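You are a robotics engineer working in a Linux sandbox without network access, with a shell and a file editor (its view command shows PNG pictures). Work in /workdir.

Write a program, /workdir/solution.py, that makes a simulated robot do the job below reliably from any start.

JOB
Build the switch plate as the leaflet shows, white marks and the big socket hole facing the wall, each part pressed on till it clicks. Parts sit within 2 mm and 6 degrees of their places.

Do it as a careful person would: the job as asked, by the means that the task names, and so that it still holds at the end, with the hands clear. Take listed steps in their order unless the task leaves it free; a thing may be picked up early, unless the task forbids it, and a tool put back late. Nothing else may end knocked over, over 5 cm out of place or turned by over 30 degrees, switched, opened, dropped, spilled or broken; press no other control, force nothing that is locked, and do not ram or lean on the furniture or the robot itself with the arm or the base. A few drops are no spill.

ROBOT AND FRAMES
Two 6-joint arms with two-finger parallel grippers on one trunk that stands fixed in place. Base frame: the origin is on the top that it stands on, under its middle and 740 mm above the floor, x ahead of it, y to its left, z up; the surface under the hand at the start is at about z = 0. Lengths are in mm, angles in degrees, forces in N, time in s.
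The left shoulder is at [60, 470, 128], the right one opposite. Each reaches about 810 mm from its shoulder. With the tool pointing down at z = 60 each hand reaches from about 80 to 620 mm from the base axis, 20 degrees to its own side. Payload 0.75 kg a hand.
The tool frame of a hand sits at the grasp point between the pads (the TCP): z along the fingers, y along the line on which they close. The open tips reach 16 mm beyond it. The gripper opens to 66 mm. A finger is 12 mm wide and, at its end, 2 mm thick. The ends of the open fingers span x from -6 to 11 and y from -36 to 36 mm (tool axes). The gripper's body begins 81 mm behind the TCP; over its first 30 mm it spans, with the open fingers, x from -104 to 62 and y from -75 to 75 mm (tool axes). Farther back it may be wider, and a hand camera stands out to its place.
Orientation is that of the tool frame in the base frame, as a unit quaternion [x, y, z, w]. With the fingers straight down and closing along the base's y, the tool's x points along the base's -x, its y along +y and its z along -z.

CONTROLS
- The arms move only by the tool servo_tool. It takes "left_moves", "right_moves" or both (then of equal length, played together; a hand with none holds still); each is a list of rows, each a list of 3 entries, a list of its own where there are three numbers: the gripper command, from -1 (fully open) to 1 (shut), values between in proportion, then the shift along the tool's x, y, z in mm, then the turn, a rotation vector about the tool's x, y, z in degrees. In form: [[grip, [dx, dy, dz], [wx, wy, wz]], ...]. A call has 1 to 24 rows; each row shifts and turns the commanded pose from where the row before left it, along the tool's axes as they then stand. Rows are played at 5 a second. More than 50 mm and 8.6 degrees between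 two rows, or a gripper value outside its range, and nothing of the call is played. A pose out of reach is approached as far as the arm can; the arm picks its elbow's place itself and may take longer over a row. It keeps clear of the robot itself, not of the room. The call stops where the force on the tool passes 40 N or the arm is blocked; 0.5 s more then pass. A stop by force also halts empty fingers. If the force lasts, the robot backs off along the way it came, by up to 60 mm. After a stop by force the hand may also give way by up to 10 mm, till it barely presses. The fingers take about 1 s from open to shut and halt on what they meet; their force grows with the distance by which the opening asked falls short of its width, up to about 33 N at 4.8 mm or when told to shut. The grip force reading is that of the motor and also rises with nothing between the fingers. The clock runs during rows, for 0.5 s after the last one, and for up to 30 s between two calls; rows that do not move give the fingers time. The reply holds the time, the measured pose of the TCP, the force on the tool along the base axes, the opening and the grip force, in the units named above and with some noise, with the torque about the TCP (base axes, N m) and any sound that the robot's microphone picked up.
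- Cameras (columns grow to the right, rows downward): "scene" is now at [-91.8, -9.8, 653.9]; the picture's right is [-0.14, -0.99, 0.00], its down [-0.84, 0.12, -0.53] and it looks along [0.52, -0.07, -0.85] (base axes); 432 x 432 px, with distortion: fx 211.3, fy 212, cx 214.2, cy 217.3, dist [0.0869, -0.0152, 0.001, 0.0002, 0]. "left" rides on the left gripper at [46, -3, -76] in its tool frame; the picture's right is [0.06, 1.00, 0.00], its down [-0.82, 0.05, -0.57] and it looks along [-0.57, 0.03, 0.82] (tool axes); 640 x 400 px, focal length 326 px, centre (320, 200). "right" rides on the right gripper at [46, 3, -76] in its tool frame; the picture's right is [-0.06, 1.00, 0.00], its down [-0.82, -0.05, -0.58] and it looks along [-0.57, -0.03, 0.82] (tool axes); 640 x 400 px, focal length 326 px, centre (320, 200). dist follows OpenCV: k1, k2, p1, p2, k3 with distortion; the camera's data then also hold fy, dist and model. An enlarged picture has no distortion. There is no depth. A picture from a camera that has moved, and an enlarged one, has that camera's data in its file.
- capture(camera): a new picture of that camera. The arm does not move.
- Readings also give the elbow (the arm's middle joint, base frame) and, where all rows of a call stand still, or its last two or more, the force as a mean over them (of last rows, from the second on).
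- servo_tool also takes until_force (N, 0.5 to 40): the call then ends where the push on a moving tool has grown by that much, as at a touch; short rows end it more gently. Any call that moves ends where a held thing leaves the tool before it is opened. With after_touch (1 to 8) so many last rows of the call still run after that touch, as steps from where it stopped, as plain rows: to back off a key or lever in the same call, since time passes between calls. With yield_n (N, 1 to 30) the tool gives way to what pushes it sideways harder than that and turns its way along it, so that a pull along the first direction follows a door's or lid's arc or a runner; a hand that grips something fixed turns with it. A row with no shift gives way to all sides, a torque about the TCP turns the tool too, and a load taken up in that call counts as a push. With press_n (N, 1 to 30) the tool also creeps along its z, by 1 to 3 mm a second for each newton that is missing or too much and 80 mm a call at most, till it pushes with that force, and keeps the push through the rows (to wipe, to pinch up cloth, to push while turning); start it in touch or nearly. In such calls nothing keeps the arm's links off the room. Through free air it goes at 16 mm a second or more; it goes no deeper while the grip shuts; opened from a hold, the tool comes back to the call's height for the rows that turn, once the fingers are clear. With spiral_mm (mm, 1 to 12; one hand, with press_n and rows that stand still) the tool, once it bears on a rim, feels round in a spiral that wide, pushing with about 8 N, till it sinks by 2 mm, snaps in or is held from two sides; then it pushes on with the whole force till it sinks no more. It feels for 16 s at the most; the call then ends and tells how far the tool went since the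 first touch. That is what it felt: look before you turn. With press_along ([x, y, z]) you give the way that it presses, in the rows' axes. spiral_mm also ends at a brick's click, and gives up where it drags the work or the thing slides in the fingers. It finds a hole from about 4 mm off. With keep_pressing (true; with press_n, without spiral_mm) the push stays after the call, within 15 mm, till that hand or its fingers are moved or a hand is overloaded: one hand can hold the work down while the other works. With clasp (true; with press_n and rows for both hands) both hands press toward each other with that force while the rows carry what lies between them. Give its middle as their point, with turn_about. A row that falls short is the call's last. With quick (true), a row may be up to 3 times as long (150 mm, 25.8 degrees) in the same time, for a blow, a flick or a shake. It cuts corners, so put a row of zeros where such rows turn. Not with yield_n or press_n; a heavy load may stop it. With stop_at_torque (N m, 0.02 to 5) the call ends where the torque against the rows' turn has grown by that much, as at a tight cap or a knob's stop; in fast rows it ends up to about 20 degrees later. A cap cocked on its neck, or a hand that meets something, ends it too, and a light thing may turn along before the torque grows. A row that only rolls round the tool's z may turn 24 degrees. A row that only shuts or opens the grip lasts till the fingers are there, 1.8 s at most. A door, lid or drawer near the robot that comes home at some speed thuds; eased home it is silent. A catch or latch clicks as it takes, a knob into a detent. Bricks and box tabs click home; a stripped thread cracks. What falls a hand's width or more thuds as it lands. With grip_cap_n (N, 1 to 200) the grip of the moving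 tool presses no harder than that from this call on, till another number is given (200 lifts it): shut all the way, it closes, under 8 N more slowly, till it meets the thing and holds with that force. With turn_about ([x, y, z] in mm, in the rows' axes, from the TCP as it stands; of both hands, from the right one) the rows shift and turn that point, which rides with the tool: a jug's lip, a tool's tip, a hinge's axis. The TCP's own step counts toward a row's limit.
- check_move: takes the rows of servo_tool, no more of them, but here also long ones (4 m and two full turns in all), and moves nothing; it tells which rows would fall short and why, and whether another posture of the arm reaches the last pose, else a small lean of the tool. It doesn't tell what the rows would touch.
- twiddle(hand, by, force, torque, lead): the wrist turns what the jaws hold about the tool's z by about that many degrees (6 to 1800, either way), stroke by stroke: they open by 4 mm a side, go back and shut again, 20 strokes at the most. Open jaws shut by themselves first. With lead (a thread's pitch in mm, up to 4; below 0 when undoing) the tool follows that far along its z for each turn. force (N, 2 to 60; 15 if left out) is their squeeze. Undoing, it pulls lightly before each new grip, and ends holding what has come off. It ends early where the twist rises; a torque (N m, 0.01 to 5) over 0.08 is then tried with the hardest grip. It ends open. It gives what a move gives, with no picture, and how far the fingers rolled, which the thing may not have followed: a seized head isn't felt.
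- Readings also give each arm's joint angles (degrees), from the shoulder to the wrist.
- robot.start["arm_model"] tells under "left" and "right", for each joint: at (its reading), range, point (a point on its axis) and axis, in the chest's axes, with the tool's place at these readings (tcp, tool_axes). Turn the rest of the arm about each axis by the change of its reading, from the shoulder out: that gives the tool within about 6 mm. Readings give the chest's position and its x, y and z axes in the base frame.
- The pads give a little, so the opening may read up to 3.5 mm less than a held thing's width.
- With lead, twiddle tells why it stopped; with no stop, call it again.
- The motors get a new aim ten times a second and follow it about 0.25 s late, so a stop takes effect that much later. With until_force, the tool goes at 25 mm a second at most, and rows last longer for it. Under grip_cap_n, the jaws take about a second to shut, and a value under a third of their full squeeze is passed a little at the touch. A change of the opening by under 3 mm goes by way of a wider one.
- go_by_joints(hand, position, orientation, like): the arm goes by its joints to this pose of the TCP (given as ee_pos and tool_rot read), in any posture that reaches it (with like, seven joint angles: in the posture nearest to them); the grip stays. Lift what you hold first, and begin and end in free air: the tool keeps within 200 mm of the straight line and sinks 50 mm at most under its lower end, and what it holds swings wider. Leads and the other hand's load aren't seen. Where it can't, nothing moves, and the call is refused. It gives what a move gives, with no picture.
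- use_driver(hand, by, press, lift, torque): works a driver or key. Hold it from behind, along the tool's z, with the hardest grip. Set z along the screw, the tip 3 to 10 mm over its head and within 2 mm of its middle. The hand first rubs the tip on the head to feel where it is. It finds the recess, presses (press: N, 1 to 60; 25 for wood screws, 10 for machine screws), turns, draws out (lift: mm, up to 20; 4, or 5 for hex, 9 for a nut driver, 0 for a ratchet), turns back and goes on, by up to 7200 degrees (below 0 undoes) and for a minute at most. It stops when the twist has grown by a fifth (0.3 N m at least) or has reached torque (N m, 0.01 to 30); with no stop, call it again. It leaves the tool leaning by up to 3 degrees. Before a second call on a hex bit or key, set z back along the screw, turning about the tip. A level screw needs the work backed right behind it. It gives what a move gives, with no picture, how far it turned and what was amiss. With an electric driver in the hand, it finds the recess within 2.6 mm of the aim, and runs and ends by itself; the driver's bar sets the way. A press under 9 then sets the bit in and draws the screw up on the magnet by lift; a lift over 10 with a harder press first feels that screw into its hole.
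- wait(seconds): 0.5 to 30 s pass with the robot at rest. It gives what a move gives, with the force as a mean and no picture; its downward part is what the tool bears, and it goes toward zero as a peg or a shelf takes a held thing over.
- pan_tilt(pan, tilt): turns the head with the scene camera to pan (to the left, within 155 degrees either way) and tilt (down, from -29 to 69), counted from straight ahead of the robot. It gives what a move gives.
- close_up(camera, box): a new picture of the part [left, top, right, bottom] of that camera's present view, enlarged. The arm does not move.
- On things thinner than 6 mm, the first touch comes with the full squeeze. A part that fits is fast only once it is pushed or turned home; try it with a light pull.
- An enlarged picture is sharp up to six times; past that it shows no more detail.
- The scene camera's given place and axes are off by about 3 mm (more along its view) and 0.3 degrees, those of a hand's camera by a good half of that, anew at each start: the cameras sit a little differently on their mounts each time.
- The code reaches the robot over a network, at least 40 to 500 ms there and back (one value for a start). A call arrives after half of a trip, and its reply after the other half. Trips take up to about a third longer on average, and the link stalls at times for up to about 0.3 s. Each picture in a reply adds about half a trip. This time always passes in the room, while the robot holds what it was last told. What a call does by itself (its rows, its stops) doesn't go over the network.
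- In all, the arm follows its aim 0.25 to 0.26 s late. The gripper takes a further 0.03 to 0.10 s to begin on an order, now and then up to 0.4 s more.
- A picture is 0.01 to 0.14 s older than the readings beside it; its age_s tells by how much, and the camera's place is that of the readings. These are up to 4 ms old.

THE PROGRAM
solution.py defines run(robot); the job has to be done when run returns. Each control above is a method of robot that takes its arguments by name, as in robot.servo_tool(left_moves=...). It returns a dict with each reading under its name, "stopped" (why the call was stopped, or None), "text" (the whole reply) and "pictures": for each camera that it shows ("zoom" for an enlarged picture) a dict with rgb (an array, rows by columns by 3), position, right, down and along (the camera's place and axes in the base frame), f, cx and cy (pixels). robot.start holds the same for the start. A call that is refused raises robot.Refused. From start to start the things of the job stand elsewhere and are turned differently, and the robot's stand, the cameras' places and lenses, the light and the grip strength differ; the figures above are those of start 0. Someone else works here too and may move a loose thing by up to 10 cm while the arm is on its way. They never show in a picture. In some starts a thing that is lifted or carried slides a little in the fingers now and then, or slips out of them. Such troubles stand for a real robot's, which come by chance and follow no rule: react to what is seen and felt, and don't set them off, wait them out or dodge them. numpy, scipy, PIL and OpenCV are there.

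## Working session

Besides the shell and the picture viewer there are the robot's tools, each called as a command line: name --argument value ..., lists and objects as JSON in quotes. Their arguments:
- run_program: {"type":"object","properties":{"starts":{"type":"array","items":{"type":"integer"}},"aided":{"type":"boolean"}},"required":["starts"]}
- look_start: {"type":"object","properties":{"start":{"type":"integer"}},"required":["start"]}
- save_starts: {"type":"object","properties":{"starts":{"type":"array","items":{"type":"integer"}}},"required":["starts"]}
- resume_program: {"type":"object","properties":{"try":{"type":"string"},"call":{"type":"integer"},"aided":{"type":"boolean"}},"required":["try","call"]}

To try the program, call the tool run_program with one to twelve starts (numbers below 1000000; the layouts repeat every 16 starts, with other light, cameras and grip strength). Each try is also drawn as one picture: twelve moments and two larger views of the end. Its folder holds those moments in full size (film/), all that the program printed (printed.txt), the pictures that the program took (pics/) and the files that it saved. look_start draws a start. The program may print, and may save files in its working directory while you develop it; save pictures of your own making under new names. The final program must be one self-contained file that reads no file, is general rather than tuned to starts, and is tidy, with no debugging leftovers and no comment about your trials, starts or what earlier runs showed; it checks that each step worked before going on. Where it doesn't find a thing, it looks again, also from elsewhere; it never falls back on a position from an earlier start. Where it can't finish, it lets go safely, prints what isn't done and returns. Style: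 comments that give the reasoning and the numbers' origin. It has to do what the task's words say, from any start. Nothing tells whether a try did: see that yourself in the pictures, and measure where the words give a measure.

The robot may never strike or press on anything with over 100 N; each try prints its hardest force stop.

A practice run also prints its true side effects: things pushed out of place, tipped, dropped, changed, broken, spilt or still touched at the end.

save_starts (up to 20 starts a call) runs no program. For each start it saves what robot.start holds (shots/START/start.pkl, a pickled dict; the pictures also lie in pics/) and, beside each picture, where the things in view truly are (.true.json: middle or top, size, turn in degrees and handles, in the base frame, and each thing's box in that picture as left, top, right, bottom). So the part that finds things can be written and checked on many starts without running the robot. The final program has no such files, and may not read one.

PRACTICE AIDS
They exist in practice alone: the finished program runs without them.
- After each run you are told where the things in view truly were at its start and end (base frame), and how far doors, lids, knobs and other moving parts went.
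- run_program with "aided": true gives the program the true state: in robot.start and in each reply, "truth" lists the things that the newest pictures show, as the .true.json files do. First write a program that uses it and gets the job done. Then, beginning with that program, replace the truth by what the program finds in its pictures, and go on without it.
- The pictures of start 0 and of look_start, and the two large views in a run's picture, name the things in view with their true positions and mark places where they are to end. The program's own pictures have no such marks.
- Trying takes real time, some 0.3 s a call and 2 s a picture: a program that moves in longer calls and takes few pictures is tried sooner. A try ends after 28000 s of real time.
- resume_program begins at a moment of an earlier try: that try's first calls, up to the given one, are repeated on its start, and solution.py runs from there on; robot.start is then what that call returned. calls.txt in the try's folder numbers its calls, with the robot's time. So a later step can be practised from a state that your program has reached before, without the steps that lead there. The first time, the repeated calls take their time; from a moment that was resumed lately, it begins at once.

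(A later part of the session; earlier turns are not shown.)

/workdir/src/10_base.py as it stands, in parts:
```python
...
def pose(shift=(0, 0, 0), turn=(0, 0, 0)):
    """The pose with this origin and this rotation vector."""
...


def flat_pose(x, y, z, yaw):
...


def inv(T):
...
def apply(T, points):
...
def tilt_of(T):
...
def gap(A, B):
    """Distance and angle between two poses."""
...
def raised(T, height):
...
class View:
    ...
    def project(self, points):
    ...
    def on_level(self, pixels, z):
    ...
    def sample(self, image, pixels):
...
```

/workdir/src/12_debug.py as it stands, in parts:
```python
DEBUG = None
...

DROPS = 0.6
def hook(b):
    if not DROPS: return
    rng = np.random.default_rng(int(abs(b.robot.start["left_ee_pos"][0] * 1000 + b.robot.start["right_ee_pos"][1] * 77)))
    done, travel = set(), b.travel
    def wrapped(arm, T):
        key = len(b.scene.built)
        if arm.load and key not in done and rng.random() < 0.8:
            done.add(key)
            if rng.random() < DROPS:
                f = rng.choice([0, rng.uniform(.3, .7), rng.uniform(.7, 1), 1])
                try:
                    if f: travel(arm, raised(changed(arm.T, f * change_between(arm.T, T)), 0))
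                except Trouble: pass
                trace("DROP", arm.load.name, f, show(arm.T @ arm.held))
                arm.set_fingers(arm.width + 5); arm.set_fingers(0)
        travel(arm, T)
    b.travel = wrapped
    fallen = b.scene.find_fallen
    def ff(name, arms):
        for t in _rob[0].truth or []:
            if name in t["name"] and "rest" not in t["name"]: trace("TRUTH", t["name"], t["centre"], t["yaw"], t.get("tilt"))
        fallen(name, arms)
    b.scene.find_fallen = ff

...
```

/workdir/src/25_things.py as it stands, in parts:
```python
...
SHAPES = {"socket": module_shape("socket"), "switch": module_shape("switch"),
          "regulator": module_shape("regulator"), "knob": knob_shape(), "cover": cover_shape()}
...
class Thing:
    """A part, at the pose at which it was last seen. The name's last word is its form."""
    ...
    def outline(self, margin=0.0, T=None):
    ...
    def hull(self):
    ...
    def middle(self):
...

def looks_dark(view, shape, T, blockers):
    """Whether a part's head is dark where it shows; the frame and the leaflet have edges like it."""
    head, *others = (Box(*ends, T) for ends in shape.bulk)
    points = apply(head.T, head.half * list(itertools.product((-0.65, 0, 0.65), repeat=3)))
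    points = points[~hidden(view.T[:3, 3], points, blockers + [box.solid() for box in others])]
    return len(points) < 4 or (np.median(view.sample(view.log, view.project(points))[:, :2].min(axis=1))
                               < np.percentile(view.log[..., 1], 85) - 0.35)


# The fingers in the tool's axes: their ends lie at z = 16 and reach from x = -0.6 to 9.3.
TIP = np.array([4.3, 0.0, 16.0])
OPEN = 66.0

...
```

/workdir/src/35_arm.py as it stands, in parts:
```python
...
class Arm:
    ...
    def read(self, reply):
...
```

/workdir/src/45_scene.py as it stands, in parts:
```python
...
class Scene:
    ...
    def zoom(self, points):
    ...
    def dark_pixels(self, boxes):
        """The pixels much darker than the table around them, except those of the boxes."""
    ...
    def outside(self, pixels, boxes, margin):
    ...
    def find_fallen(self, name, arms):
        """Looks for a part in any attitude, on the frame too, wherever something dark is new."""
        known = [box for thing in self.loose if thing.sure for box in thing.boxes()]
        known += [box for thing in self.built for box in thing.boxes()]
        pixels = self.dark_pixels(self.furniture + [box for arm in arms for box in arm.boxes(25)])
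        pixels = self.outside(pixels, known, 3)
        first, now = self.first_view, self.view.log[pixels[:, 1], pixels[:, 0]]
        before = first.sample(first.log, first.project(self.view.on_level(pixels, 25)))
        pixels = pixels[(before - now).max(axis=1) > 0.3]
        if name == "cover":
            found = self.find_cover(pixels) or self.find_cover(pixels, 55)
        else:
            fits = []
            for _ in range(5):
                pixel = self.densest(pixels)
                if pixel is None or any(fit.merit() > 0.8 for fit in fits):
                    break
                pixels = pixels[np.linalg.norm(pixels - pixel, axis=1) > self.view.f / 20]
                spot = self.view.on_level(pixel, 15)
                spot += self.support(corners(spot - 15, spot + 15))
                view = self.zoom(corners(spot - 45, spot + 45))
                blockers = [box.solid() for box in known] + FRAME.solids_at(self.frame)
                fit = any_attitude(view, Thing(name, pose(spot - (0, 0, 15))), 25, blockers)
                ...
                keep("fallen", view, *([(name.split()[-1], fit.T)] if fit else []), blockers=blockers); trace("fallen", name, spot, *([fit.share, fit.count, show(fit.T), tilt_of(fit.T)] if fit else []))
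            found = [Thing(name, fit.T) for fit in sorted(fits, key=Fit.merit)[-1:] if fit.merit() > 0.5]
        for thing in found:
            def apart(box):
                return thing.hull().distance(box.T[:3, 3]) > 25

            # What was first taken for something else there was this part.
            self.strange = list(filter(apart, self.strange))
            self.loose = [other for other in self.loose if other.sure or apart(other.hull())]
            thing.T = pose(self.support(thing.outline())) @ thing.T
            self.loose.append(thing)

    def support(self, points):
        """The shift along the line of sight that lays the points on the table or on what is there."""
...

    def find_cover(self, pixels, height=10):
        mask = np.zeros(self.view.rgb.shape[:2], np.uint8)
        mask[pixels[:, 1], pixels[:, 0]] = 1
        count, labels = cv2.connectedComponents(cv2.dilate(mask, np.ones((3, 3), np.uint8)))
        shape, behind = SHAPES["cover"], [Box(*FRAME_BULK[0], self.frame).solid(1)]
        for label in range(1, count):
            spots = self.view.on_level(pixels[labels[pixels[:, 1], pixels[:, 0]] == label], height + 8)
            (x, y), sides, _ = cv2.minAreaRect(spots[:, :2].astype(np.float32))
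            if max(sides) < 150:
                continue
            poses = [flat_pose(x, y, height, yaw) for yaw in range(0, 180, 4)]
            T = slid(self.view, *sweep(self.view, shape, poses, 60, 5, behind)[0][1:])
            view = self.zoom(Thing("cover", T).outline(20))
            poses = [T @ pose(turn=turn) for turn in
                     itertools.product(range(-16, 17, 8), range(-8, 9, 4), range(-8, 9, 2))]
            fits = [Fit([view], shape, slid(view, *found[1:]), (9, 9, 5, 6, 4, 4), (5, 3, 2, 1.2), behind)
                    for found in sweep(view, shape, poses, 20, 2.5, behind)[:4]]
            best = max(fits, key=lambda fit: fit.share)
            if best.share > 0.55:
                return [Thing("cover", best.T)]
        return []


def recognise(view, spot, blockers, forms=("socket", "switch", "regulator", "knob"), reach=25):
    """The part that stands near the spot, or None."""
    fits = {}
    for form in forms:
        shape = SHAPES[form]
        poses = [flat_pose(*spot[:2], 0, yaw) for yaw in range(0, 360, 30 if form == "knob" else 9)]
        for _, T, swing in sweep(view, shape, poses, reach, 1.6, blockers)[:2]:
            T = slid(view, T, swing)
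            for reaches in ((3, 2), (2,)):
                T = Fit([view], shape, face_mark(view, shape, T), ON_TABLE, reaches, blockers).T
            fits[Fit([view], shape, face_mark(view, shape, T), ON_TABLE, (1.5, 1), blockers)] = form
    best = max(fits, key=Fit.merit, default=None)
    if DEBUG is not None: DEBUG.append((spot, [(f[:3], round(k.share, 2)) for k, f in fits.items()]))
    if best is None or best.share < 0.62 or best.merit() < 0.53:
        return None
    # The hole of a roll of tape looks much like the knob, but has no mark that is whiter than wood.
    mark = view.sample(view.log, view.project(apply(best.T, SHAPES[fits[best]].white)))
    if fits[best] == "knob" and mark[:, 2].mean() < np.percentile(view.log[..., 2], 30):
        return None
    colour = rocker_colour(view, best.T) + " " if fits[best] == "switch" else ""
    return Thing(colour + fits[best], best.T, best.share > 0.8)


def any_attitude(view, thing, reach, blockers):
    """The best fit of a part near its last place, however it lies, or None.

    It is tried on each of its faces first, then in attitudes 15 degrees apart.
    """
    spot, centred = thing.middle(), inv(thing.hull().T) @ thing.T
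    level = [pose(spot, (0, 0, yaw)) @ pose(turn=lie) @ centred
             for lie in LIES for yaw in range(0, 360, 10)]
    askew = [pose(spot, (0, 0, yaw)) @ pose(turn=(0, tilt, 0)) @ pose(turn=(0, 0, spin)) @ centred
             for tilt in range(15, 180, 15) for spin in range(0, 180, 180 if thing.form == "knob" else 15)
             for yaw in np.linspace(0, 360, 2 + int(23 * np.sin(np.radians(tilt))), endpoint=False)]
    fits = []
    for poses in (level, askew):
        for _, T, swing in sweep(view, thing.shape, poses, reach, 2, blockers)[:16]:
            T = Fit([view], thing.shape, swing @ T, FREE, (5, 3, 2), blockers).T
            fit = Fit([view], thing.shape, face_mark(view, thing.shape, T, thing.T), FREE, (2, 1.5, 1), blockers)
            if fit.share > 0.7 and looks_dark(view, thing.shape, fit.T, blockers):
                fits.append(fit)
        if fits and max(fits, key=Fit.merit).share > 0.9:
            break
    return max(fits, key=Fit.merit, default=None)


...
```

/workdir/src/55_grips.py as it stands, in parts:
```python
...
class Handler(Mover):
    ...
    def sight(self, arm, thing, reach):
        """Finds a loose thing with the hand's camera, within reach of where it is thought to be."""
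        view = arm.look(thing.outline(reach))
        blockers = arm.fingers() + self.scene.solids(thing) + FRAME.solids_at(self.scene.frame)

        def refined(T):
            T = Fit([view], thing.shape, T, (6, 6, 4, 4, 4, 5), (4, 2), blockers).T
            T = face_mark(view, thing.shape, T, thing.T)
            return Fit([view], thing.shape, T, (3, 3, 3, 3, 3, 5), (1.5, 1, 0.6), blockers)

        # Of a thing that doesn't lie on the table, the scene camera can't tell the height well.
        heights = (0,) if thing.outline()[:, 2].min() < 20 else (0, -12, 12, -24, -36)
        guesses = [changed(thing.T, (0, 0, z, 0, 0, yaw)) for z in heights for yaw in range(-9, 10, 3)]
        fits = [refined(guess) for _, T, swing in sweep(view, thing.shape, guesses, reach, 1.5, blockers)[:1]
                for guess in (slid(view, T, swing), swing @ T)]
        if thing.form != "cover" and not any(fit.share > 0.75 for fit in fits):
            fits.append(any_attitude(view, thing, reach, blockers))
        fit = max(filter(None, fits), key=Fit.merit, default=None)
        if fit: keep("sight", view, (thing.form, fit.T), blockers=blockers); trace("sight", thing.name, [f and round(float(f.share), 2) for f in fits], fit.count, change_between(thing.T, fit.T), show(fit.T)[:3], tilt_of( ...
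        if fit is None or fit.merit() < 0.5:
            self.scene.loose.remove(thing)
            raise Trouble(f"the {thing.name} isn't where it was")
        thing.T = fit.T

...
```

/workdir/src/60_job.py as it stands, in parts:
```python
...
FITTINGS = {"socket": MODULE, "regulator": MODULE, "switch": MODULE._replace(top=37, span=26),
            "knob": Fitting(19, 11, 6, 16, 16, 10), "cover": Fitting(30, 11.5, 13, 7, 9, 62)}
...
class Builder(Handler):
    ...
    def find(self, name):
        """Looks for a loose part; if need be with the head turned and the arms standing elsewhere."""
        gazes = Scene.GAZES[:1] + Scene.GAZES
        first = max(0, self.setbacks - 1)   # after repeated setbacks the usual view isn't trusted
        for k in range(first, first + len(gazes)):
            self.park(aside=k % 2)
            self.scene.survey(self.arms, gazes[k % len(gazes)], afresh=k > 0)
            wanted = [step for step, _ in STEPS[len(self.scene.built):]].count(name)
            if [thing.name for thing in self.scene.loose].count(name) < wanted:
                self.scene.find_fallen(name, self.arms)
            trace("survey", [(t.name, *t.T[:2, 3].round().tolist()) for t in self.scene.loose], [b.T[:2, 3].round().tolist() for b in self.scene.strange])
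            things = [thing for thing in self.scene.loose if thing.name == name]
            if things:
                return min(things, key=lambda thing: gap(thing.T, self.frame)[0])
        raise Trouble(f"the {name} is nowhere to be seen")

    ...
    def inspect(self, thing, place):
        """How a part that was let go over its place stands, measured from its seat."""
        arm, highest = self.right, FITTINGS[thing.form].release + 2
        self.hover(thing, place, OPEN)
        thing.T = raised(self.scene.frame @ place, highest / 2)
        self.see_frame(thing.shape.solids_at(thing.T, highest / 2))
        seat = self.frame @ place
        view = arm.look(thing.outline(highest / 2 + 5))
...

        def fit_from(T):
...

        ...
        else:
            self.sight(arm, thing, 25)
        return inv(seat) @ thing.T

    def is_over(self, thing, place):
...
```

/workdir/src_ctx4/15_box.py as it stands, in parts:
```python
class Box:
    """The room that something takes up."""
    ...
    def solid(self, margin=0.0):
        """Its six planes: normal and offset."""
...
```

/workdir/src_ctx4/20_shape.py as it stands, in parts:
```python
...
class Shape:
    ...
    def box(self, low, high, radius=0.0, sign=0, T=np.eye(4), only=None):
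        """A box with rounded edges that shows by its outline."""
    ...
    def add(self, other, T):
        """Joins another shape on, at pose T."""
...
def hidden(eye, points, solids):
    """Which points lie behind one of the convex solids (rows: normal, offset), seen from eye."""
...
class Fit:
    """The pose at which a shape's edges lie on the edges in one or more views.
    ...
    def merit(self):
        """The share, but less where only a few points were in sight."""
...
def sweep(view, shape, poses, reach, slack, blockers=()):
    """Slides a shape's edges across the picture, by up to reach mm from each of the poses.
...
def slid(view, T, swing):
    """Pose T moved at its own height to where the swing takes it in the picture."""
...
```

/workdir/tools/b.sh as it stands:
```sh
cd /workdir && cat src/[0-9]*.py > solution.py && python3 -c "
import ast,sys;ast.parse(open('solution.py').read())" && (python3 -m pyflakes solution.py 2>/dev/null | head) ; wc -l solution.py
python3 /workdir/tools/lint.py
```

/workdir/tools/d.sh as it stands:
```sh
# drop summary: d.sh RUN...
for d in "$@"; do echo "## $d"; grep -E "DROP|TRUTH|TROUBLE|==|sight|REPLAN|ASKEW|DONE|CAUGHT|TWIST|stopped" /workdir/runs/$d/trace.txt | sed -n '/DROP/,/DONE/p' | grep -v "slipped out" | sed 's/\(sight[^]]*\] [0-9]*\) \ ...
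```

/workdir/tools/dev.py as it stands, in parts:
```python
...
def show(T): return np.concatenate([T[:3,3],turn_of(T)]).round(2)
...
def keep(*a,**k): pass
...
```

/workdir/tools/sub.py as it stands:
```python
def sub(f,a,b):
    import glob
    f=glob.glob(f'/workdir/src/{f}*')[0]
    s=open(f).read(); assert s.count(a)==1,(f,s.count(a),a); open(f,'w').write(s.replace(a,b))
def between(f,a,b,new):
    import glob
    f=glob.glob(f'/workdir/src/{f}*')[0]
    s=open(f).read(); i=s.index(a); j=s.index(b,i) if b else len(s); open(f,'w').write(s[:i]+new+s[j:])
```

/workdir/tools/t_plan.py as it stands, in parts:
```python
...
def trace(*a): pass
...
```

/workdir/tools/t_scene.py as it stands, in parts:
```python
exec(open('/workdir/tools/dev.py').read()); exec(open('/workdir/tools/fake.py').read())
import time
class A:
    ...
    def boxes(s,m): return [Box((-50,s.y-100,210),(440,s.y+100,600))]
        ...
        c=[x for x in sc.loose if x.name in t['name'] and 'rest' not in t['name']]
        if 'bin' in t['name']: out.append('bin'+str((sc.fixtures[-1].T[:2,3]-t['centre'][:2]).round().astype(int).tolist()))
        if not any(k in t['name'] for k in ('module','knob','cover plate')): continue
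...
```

View /workdir/out/a.png

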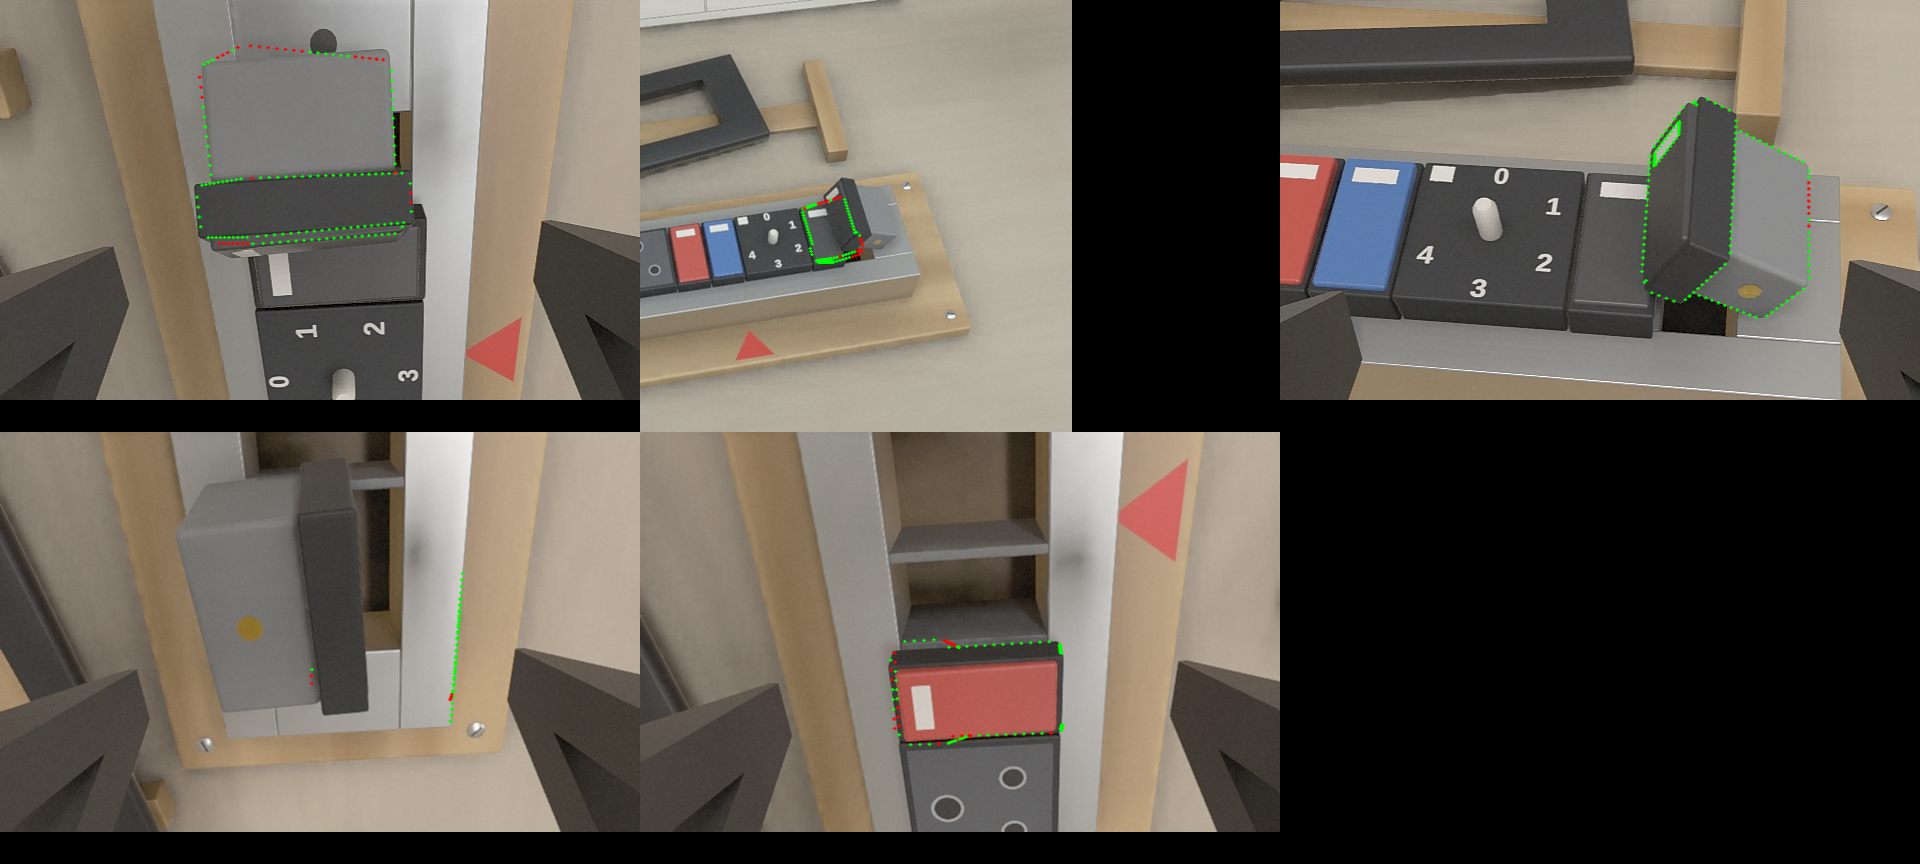

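```bash
cd /workdir && cat > /tmp/e6.py <<'EOF'
exec(open('/workdir/tools/sub.py').read())
sub('45','''    for poses in (level, askew):
        for _, T, swing in sweep(view, thing.shape, poses, reach, 2, blockers)[:16]:''','''    for poses, count in ((level, 30), (askew, 120)):
        for _, T, swing in sweep(view, thing.shape, poses, reach, 2, blockers)[:count]:''')
sub('45','''        if fits and max(fits, key=Fit.merit).share > 0.9:
''','''        if any(fit.merit() > 0.8 for fit in fits):
''')
sub('45','''    spot, centred = thing.middle(), inv(thing.hull().T) @ thing.T
''','''    spot, centred = thing.hull().T[:3, 3], inv(thing.hull().T) @ thing.T
''')
sub('55','''            fits.append(any_attitude(view, thing, reach, blockers))
        fit = max(filter(None, fits), key=Fit.merit, default=None)
''','''            # Among so many attitudes, some fit the edges of other things nearly as well.
            fits += [fit for fit in [any_attitude(view, thing, reach, blockers)] if fit and fit.merit() > 0.7]
        fit = max(fits, key=Fit.merit, default=None)
''')
sub('60','''        else:
            self.sight(arm, thing, 25)
''','''        else:
            thing.T = raised(seat, FITTINGS[thing.form].rim)
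            self.sight(arm, thing, 25)
''')
between('25','''def looks_dark(''','''# The fingers in the tool''','''def looks_dark(view, shape, T, blockers):
    """Whether a part's head is dark where it shows; the frame and the leaflet have edges like it."""
    head, *others = (Box(*ends, T) for ends in shape.bulk)
    points = apply(head.T, head.half * list(itertools.product((-0.65, 0, 0.65), repeat=3)))
    points = points[~hidden(view.T[:3, 3], points, blockers + [box.solid() for box in others])]
    if len(points) < 4:
        return True
    darkness = np.median(view.sample(view.log, view.project(points))[:, :2].min(axis=1))
    return darkness < np.percentile(view.log[..., 1], 85) - 0.35


''')
between('45','''    def find_cover(self''','''def recognise(''','''    def find_cover(self, pixels, fallen=False):
        """The cover, in a long patch of dark pixels. A fallen one may lie high up or lean steeply."""
        mask = np.zeros(self.view.rgb.shape[:2], np.uint8)
        mask[pixels[:, 1], pixels[:, 0]] = 1
        count, labels = cv2.connectedComponents(cv2.dilate(mask, np.ones((3, 3), np.uint8)))
        shape, behind, fits = SHAPES["cover"], [self.work[0].solid(1)], []
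        turns = ((range(-54, 55, 9), range(-24, 25, 4), range(-12, 13, 3)) if fallen else
                 (range(-16, 17, 8), range(-8, 9, 4), range(-8, 9, 2)))
        for label, height in itertools.product(range(1, count), (25, 55) if fallen else (10,)):
            spots = self.view.on_level(pixels[labels[pixels[:, 1], pixels[:, 0]] == label], height + 8)
            (x, y), sides, _ = cv2.minAreaRect(spots[:, :2].astype(np.float32))
            if max(sides) < 150:
                continue
            poses = [flat_pose(x, y, height, yaw) for yaw in range(0, 180, 4)]
            for _, T, swing in sweep(self.view, shape, poses, 60, 5, behind)[:1]:
                T = slid(self.view, T, swing)
                view = self.zoom(Thing("cover", T).outline(20 + 20 * fallen))
                poses = [T @ pose(turn=turn) for turn in itertools.product(*turns)]
                for _, T, swing in sweep(view, shape, poses, 20 + 20 * fallen, 2.5, behind)[:4 + 8 * fallen]:
                    fit = Fit([view], shape, slid(view, T, swing), (9, 9, 9, 6, 4, 4), (5, 3, 2, 1.2), behind)
                    if fit.share > 0.55 and looks_dark(view, shape, fit.T, behind):
                        fits.append(fit); fit.view = view
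        for fit in sorted(fits, key=Fit.merit)[-1:]: keep("cover", fit.view, ("cover", fit.T), blockers=behind); trace("cover", fallen, fit.share, fit.count, show(fit.T), tilt_of(fit.T))
        return [Thing("cover", fit.T, fit.share > 0.7) for fit in sorted(fits, key=Fit.merit)[-1:]]


''')
sub('45','''                        fits.append(fit); fit.view = view
''','''                        fits.append(fit)
                        fit.view = view  # DEBUG
''')
between('45','''        known = [box for thing in self.loose if thing.sure''','''            fits = []
            for _ in range(5):''','''        pixels = self.dark_pixels(self.furniture + [box for arm in arms for box in arm.boxes(25)])
        if name == "cover":
            found = self.find_cover(pixels, fallen=True)
        else:
            known = [box for thing in self.loose if thing.sure for box in thing.boxes()]
            known += [box for thing in self.built for box in thing.boxes()]
            pixels = self.outside(pixels, known, 3)
            first, now = self.first_view, self.view.log[pixels[:, 1], pixels[:, 0]]
            before = first.sample(first.log, first.project(self.view.on_level(pixels, 25)))
            pixels = pixels[(before - now).max(axis=1) > 0.3]
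''')
sub('45','''            self.loose = [other for other in self.loose if other.sure or apart(other.hull())]
            thing.T = pose(self.support(thing.outline())) @ thing.T
''','''            self.loose = [other for other in self.loose
                          if other.sure or (other.name != name and apart(other.hull()))]
            if name != "cover":   # which is large enough to tell its distance by its size
                thing.T = pose(self.support(thing.outline())) @ thing.T
''')
sub('60','''            if [thing.name for thing in self.scene.loose].count(name) < wanted:''','''            if [thing.name for thing in self.scene.loose if thing.sure].count(name) < wanted:''')
sub('60','''                return min(things, key=lambda thing: gap(thing.T, self.frame)[0])''','''                return min(things, key=lambda thing: (not thing.sure, gap(thing.T, self.frame)[0]))''')
sub('12','''        if arm.load and key not in done and rng.random() < 0.8:
            done.add(key)
            if rng.random() < DROPS:''','''        if arm.load and done[key] < {6: 2, 7: 3}.get(key, 1) and rng.random() < 0.9 and tilt_of(arm.T @ arm.held) < 30:
            done[key] += 1
            if rng.random() < DROPS or key > 5:
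                b.setbacks = 0''')
sub('12','''done, travel = set(), b.travel''','''done, travel = collections.Counter(), b.travel''')
sub('12','''DROPS = 0.6''','''DROPS = 0.35''')
EOF
python3 /tmp/e6.py && sh tools/b.sh && sed -i 's/sc.fixtures/sc.furniture/; s/^import time/import time\ndef trace(*a): print("     ",*a)\ndef keep(*a,**k): pass/' tools/t_scene.py && python3 tools/t_scene.py | grep -v "^     \[" | cut -c1-200
```

```text
1949 solution.py
      cover False 0.9258312020460358 362 [509.47 -77.29  13.17  11.41  10.89  87.84] 14.26064539501576
0 9 6.3 8 soc 5/0 red 4/-1 blu 2/-0 reg 2/-0 bla 5/-0 bla 3/1 kno 4/2 cov 4/0 t14/14 z3 bin[5, 10] []
      cover False 0.9847328244274809 387 [477.64 -15.52   9.09  -4.87   4.34  77.59] 6.036077891991269
1 7 6.6 8 soc 6/0 red 5/-1 blu 4/0 reg 4/-0 bla 6/-0 bla 5/-2 kno 6/-1 cov 3/1 t6/6 z-5 bin[-5, 0] []
      cover False 0.9337175792507204 324 [482.45 -52.27  12.66  -3.05  -2.63  96.61] 3.564946901708386
2 6 7.1 8 soc 3/-1 red 2/0 blu 2/0 reg 3/-0 bla 0/-0 bla 3/-1 kno 2/-1 cov 3/-0 t4/4 z-3 []
      cover False 0.9973404255319149 375 [440.43 -95.39  19.48   0.4    0.32  84.51] 0.46648370467414685
3 7 6.0 8 soc 1/-0 red 2/1 blu 2/1 reg 2/-0 bla 2/1 bla 3/0 kno 2/1 cov 3/1 t0/0 z3 bin[5, 10] []
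      cover False 0.9425981873111783 312 [ 493.39 -103.92   16.8    -2.97   -2.59   88.94] 3.552394397792712
4 7 6.5 8 soc 7/-0 red 11/-1 blu 6/0 reg 6/0 bla 7/-1 bla 8/-0 kno 6/-0 cov 6/-0 t4/3 z2 []
      cover False 0.9389312977099237 369 [ 531.54 -114.27   18.89    0.11    0.58   86.52] 0.537598660507645
5 9 6.6 8 soc 2/0 red 5/0 blu 2/-0 reg 6/1 bla 2/0 bla 7/0 kno 3/1 cov 3/-0 t1/0 z2 [[723.0, -533.0]]
      cover False 0.9770408163265306 383 [479.71 -91.25  15.74   3.36  -2.61  82.02] 3.900384916441881
6 9 6.8 8 soc 8/0 red 7/1 blu 5/0 reg 5/1 bla 6/1 bla 7/1 kno 9/1 cov 9/1 t4/4 z3 []
      cover False 0.9607843137254902 343 [ 502.84 -121.71   13.23   -0.06    0.77   80.46] 0.7083406929351592
7 10 6.2 8 soc 12/0 red 11/-1 blu 13/-1 reg 12/0 bla 13/-0 bla 12/-0 kno 12/-1 cov 13/-1 t1/0 z-3 [[720.0, -538.0]]
      cover False 0.9747191011235955 347 [ 313.41 -283.44    4.28   -5.96  -11.69  125.52] 10.640938068828044
8 7 4.7 7 soc 3/-0 MISSING red switch module blu 3/-0 reg 1/-0 bla 1/0 bla 1/-1 kno 2/1 cov 3/-0 t11/10 z-3 []
      cover False 0.9898477157360406 390 [379.64 -25.18  10.08   3.41  -3.12 100.32] 4.054932878490745
9 9 5.7 8 soc 2/-0 red 1/-0 blu 5/-0 reg 2/-0 bla 5/-2 bla 2/-0 kno 7/-2 cov 7/-1 t4/4 z-4 bin[10, 0] []
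      cover False 0.9541984732824428 375 [472.76 -32.9   12.91   0.32   0.66  97.93] 0.6481741379028811
10 7 6.0 8 soc 7/-1 red 8/1 blu 6/-1 reg 7/-0 bla 7/-0 bla 7/-0 kno 5/-0 cov 5/-0 t1/0 z-4 bin[0, 0] []
      cover False 0.9365482233502538 369 [ 411.54 -332.39    4.08   -2.47  -15.65  165.77] 10.840387181613718
11 8 5.5 8 soc 4/-0 red 2/0 blu 2/-0 reg 2/0 bla 2/-0 bla 1/0 kno 2/0 cov 5/0 t11/10 z-3 []
      cover False 0.9063291139240506 358 [347.   -94.11  10.67  -5.86  -1.16  88.1 ] 5.404464444383285
12 10 6.4 8 soc 6/0 red 4/0 blu 6/0 reg 5/1 bla 6/1 bla 5/-0 kno 7/-1 cov 5/0 t5/6 z0 bin[0, 10] [[550.0, -481.0]]
      cover False 0.9923664122137404 390 [513.75  34.5    8.98  -3.8    3.26  81.66] 4.594586201656092
13 9 6.3 8 soc 2/1 red 2/0 blu 2/0 reg 2/-0 bla 2/0 bla 2/1 kno 2/2 cov 2/1 t5/5 z-2 [[715.0, -524.0]]
      cover False 0.9949367088607595 393 [208.   -47.54   1.66  -0.15   0.41 116.42] 0.3624279414356293
14 6 7.0 8 soc 6/0 red 3/0 blu 7/-0 reg 4/0 bla 6/-0 bla 3/-0 kno 5/-2 cov 4/-1 t0/0 z1 [[717.0, -528.0]]
      cover False 0.9567430025445293 376 [ 467.62 -163.99   10.85   -1.98    3.52   89.64] 3.637797570648884
15 9 5.8 8 soc 3/-0 red 3/-0 blu 3/0 reg 4/-0 bla 4/-0 bla 3/0 kno 3/2 cov 3/-0 t4/3 z-2 []
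```

```bash
cd /workdir && sed -i 's/(9, 9, 9, 6, 4, 4), (5, 3, 2, 1.2), behind)/FREE if fallen else (9, 9, 5, 6, 4, 4), (5, 3, 2, 1.2), behind)/' src/45_scene.py && sed -i 's/DROP|TRUTH/DROP|TRUTH|\] cover/' tools/d.sh && sh tools/b.sh
```

```text
1949 solution.py
```

run_program --starts '[4,5,6,8,11,13]' --aided true

```text
start 4: the program ran to its end; ended at 1303 s after 935 calls; force stops 0; side effects: none; picture: runs/026_start4/film.png
truly, at the start (base frame, mm): socket module middle [485.0, 82.0, 18.0], turned -52.0 degrees; red switch module middle [573.0, -486.0, 19.0], turned -63.0 degrees; blue switch module middle [184.0, -69.0, 19.0], turned -126.0 degrees; fan regulator module middle [253.0, -172.0, 23.0], turned -102.0 degrees; black switch module middle [484.0, 207.0, 19.0], turned 116.0 degrees; black switch module middle [310.0, -386.0, 19.0], turned 15.0 degrees; fan knob middle [285.0, 95.0, 8.0], turned -35.0 degrees; cover plate middle [490.0, -99.0, 19.0], turned -91.0 degrees; cover rest middle [534.0, -154.0, 8.0], turned -90.0 degrees; switch plate leaflet middle [711.0, -169.0, 133.0], turned -85.0 degrees
truly, at the end (base frame, mm): socket module middle [390.0, -83.0, 40.0], turned -90.0 degrees; red switch module middle [390.0, -116.0, 41.0], turned -90.0 degrees; blue switch module middle [390.0, -139.0, 40.0], turned -90.0 degrees; fan regulator module middle [390.0, -173.0, 45.0], turned -90.0 degrees; black switch module middle [390.0, -229.0, 40.0], turned -90.0 degrees; black switch module middle [390.0, -206.0, 40.0], turned -90.0 degrees; fan knob middle [390.0, -172.0, 66.0], turned -90.0 degrees; cover plate middle [461.0, -133.0, 29.0], turned -87.0 degrees
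Setback: the blue switch has slipped out of the fingers
Setback: the knob has slipped out of the fingers
Setback: the knob has slipped out of the fingers
Setback: the cover has slipped out of the fingers
Setback: the cover isn't where it was
Setback: the cover isn't where it was
Setback: no hand can get at the cover
Setback: the cover isn't where it was
Setback: the cover isn't where it was
Not built in: cover

start 5: the program ran to its end; ended at 1403 s after 923 calls; force stops 0; side effects: none; picture: runs/026_start5/film.png
truly, at the start (base frame, mm): socket module middle [640.0, 178.0, 18.0], turned 167.0 degrees; red switch module middle [361.0, -275.0, 19.0], turned 118.0 degrees; blue switch module middle [276.0, 107.0, 19.0], turned -81.0 degrees; fan regulator module middle [329.0, -364.0, 23.0], turned -9.0 degrees; black switch module middle [553.0, 65.0, 19.0], turned 119.0 degrees; black switch module middle [400.0, -427.0, 19.0], turned 120.0 degrees; fan knob middle [334.0, 246.0, 8.0], turned 166.0 degrees; cover plate middle [534.0, -112.0, 21.0], turned -93.0 degrees; cover rest middle [534.0, -112.0, 8.0], turned -93.0 degrees; switch plate leaflet middle [699.0, -146.0, 133.0], turned -90.0 degrees
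truly, at the end (base frame, mm): socket module middle [390.0, -32.0, 40.0], turned -90.0 degrees; red switch module middle [390.0, -66.0, 40.0], turned -90.0 degrees; blue switch module middle [390.0, -89.0, 41.0], turned -90.0 degrees; fan regulator module middle [390.0, -122.0, 45.0], turned -91.0 degrees; black switch module middle [390.0, -156.0, 40.0], turned -90.0 degrees; black switch module middle [390.0, -179.0, 40.0], turned -90.0 degrees; fan knob middle [390.0, -122.0, 66.0], turned -91.0 degrees; cover plate middle [397.0, -102.0, 62.0], turned -96.0 degrees
Setback: the cover has slipped out of the fingers
Setback: the cover has slipped out of the fingers
Setback: the cover has slipped out of the fingers
Setback: the cover isn't where it was
Setback: the cover isn't where it was
Setback: the cover isn't where it was
Setback: the cover isn't where it was
Setback: the cover isn't where it was
Not built in: cover

start 6: the program ran to its end; ended at 1647 s after 1013 calls; force stops 0; side effects: none; picture: runs/026_start6/film.png
truly, at the start (base frame, mm): socket module middle [440.0, 111.0, 18.0], turned -50.0 degrees; red switch module middle [398.0, -367.0, 19.0], turned 102.0 degrees; blue switch module middle [206.0, -198.0, 19.0], turned -76.0 degrees; fan regulator module middle [233.0, -348.0, 23.0], turned -38.0 degrees; black switch module middle [193.0, -88.0, 19.0], turned -15.0 degrees; black switch module middle [401.0, -451.0, 19.0], turned 124.0 degrees; fan knob middle [326.0, 200.0, 8.0], turned 149.0 degrees; cover plate middle [481.0, -100.0, 17.0], turned 81.0 degrees; cover rest middle [483.0, -147.0, 8.0], turned -93.0 degrees; switch plate leaflet middle [663.0, -95.0, 133.0], turned -89.0 degrees
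truly, at the end (base frame, mm): socket module middle [340.0, -82.0, 40.0], turned -90.0 degrees; red switch module middle [340.0, -116.0, 40.0], turned -90.0 degrees; blue switch module middle [340.0, -139.0, 40.0], turned -90.0 degrees; fan regulator module middle [340.0, -172.0, 45.0], turned -90.0 degrees; black switch module middle [340.0, -206.0, 41.0], turned -90.0 degrees; black switch module middle [340.0, -229.0, 40.0], turned -90.0 degrees; fan knob middle [340.0, -172.0, 66.0], turned -91.0 degrees; cover plate middle [346.0, -133.0, 63.0], turned 76.0 degrees
Setback: the socket isn't where it was
Setback: the socket has slipped out of the fingers
Setback: the blue switch has slipped out of the fingers
Setback: the knob has slipped out of the fingers
Setback: the knob has slipped out of the fingers
Setback: the knob isn't where it was
Setback: the cover has slipped out of the fingers
Setback: the cover isn't where it was
Setback: the cover isn't where it was
Setback: the cover isn't where it was
Setback: the cover isn't where it was
Setback: the cover isn't where it was
Not built in: cover

start 8: the program ran to its end; ended at 1175 s after 939 calls; force stops 0; side effects: none; picture: runs/026_start8/film.png
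truly, at the start (base frame, mm): socket module middle [474.0, 62.0, 18.0], turned 53.0 degrees; red switch module middle [286.0, -542.0, 19.0], turned 139.0 degrees; blue switch module middle [455.0, 203.0, 19.0], turned 92.0 degrees; fan regulator module middle [553.0, -370.0, 23.0], turned 68.0 degrees; black switch module middle [267.0, -67.0, 19.0], turned -104.0 degrees; black switch module middle [413.0, -464.0, 19.0], turned -65.0 degrees; fan knob middle [402.0, 64.0, 8.0], turned -146.0 degrees; cover plate middle [310.0, -283.0, 12.0], turned 126.0 degrees; cover rest middle [535.0, -150.0, 8.0], turned -90.0 degrees; switch plate leaflet middle [732.0, -202.0, 133.0], turned -90.0 degrees
truly, at the end (base frame, mm): socket module middle [390.0, -83.0, 40.0], turned -90.0 degrees; red switch module middle [390.0, -116.0, 40.0], turned -90.0 degrees; blue switch module middle [390.0, -139.0, 41.0], turned -90.0 degrees; fan regulator module middle [390.0, -173.0, 45.0], turned -90.0 degrees; black switch module middle [390.0, -206.0, 40.0], turned -90.0 degrees; black switch module middle [390.0, -229.0, 40.0], turned -90.0 degrees; fan knob middle [393.0, -159.0, 70.0], turned -94.0 degrees; cover plate middle [310.0, -283.0, 12.0], turned 126.0 degrees
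Setback: the socket has slipped out of the fingers
Setback: the regulator has slipped out of the fingers
Setback: the knob has slipped out of the fingers
Setback: the knob is nowhere to be seen
Setback: the knob is nowhere to be seen
Setback: the knob is nowhere to be seen
Setback: the knob is nowhere to be seen
Setback: the knob is nowhere to be seen
Not built in: knob, cover

start 11: the program ran to its end; ended at 1538 s after 1058 calls; force stops 0; side effects: none; picture: runs/026_start11/film.png
truly, at the start (base frame, mm): socket module middle [417.0, 120.0, 18.0], turned 7.0 degrees; red switch module middle [264.0, -69.0, 19.0], turned 95.0 degrees; blue switch module middle [179.0, 51.0, 19.0], turned -66.0 degrees; fan regulator module middle [341.0, -500.0, 23.0], turned -172.0 degrees; black switch module middle [227.0, -129.0, 19.0], turned -159.0 degrees; black switch module middle [221.0, -317.0, 19.0], turned 158.0 degrees; fan knob middle [296.0, 45.0, 8.0], turned -98.0 degrees; cover plate middle [407.0, -330.0, 12.0], turned -14.0 degrees; cover rest middle [522.0, -147.0, 8.0], turned -90.0 degrees; switch plate leaflet middle [702.0, -93.0, 133.0], turned -88.0 degrees
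truly, at the end (base frame, mm): socket module middle [390.0, -83.0, 40.0], turned -90.0 degrees; red switch module middle [390.0, -116.0, 40.0], turned -90.0 degrees; blue switch module middle [390.0, -139.0, 40.0], turned -90.0 degrees; fan regulator module middle [390.0, -172.0, 45.0], turned -90.0 degrees; black switch module middle [390.0, -206.0, 40.0], turned -90.0 degrees; black switch module middle [390.0, -229.0, 40.0], turned -90.0 degrees; fan knob middle [390.0, -172.0, 66.0], turned -91.0 degrees; cover plate middle [384.0, -150.0, 58.0], turned 88.0 degrees
Setback: the red switch isn't where it was
Setback: the red switch has slipped out of the fingers
Setback: the knob has slipped out of the fingers
Setback: the knob isn't where it was
Setback: the knob has slipped out of the fingers
Setback: the cover has slipped out of the fingers
Setback: no hand can get at the cover
Setback: the cover isn't where it was
Setback: no hand can get at the cover
Setback: no hand can get at the cover
Setback: no hand can get at the cover
Not built in: cover

start 13: the program ran to its end; ended at 2115 s after 1424 calls; force stops 0; side effects: none; picture: runs/026_start13/film.png
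truly, at the start (base frame, mm): socket module middle [272.0, -102.0, 18.0], turned -35.0 degrees; red switch module middle [279.0, -224.0, 19.0], turned 48.0 degrees; blue switch module middle [242.0, 94.0, 19.0], turned -113.0 degrees; fan regulator module middle [471.0, -391.0, 23.0], turned 54.0 degrees; black switch module middle [343.0, 139.0, 19.0], turned 146.0 degrees; black switch module middle [345.0, -315.0, 19.0], turned 107.0 degrees; fan knob middle [482.0, 203.0, 8.0], turned -153.0 degrees; cover plate middle [512.0, 33.0, 15.0], turned 81.0 degrees; cover rest middle [532.0, -139.0, 8.0], turned -84.0 degrees; switch plate leaflet middle [731.0, -94.0, 133.0], turned -91.0 degrees
truly, at the end (base frame, mm): socket module middle [390.0, -33.0, 40.0], turned -89.0 degrees; red switch module middle [390.0, -66.0, 40.0], turned -90.0 degrees; blue switch module middle [390.0, -89.0, 41.0], turned -90.0 degrees; fan regulator module middle [390.0, -123.0, 45.0], turned -90.0 degrees; black switch module middle [390.0, -179.0, 40.0], turned -90.0 degrees; black switch module middle [390.0, -156.0, 40.0], turned -90.0 degrees; fan knob middle [390.0, -123.0, 66.0], turned -91.0 degrees; cover plate middle [390.0, -100.0, 51.0], turned -90.0 degrees
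Setback: the red switch isn't where it was
Setback: the red switch has slipped out of the fingers
Setback: the regulator has slipped out of the fingers
Setback: the knob has slipped out of the fingers
Setback: the knob has slipped out of the fingers
Setback: the knob doesn't get into its place
Setback: the cover has slipped out of the fingers
Setback: the cover has slipped out of the fingers
Setback: the cover has slipped out of the fingers
```

```bash
cd /workdir; for s in 4 5 6 11; do sh tools/d.sh 026_start$s | tac | sed '/DROP cover/q' | tac | head -8; done; sh tools/d.sh 026_start13 | sed -n '/DROP knob/,/DONE knob/p' | tail -32 | head -14;  sh tools/d.sh 026_start8 | tail -3
```

```text
[849] DROP cover 0.59 [ 433.01 -135. 84.67 -0.07 -1.5 -90.76]
[860] cover False 0.81 76 [ 423.88 -156.79 9.7 9.67 15.54 88.04] 16.54
[860] == cover 17
[863] sight cover [0.39, 0.53] 62 [ 437.46 -145.51 2.89] 12.78
[863] TROUBLE the cover isn't where it was
[876] cover False 0.84 74 [ 421.9 -153.8 10. 6.11 15.15 86.08] 14.83
[877] == cover 15
[880] sight cover [0.26, 0.5] 56 [ 437.62 -138.59 0.06] 7.0
[845] DROP cover 0.93 [397.5 -94.24 100.72 0.68 -0.61 -90.59]
[856] cover False 0.81 151 [431.63 -94.33 11.14 -0.57 0.46 83.86] 0.67
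[859] sight cover [0.59, 0.36] 66 [ 408. -103.01 10.23] 0.97
[859] TROUBLE the cover isn't where it was
[869] cover False 0.81 151 [ 429.46 -111.99 11.53 0.66 -1.21 85.5 ] 1.25
[872] sight cover [0.37, 0.43] 42 [ 408.88 -112.33 12.6 ] 5.72
[882] cover False 0.77 153 [435.03 -91.16 12.33 -0.69 0.27 83.75] 0.67
[886] sight cover [0.25, 0.2] 27 [421.75 -96.91 12.05] 0.57
[930] DROP cover 0.93 [ 358.51 -146.17 96.76 0.2 0.39 -90.24]
[941] cover False 0.78 149 [ 390.99 -131.32 13.08 -5.51 1.3 74.84] 5.27
[941] == cover 5
[944] sight cover [0.37, 0.33] 32 [ 375.38 -144.68 11.65] 3.99
[944] TROUBLE the cover isn't where it was
[957] cover False 0.8 152 [ 390.95 -131.29 13.08 -5.62 1.26 74.81] 5.36
[960] sight cover [0.36, 0.25] 32 [ 375.84 -143.65 11.42] 4.04
[970] cover False 0.92 175 [ 388.93 -130.97 15.99 -5.34 1.88 74.62] 5.27
[983] DROP cover 1.0 [ 382.73 -149.17 99.37 -0.27 -0.68 -90.01]
[997] sight cover [0.27, 0.92] 45 [ 400. -150.17 21.56] 6.07
[997] ASKEW cover
[997] TROUBLE no hand can get at the cover
[1010] cover False 0.77 109 [ 422.94 -163.97 10.09 -1.41 6.8 82.52] 6.36
[1010] == cover 6
[1013] sight cover [0.45, 0.38] 53 [ 407.77 -153.74 8.37] 7.46
[1013] TROUBLE the cover isn't where it was
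[968] sight knob [0.95, 0.96] 73 [184.64 -16.82 16.58] 86.79
[971] sight knob [0.93, 0.93] 79 [183.65 -17.17 16.78] 87.29
[1002] TRUTH fan knob [189.0, -27.0, 13.0] 39.0 90
[1002] == relay knob left [182.26 -17.48 13. 89. 15.69 15.69] 11
[1005] sight knob [0.82, 0.83] 72 [178.76 -21.12 16.16] 86.44
[1008] sight knob [0.96, 0.96] 82 [178.85 -21.39 16.41] 86.28
[1039] TRUTH fan knob [192.0, -24.0, 13.0] 20.0 90
[1039] == relay knob left [182.26 -17.48 13. 89. 15.69 15.69] 18
[1042] sight knob [0.76, 0.76] 65 [184.7 -16.87 15.76] 89.97
[1044] sight knob [0.97, 0.97] 83 [184.54 -16.44 17.07] 86.75
[1075] TRUTH fan knob [186.0, -27.0, 13.0] 21.0 90
[1078] sight knob [0.91, 0.93] 119 [178.77 -19.53 16.22] 90.02
[1080] TROUBLE the knob doesn't get into its place
[1088] cover False 0.99 389 [512.74 30.78 6.12 -3.82 3.08 81.61] 4.5
[919] cover False 0.99 354 [ 310.92 -281.17 5.56 -5.82 -11.62 125.42] 10.55
[928] cover False 0.98 348 [ 313.45 -281.99 5.46 -6.02 -11.63 125.41] 10.63
[936] cover False 1.0 355 [ 308.36 -281.72 5.12 -5.68 -11.63 125.43] 10.5
```

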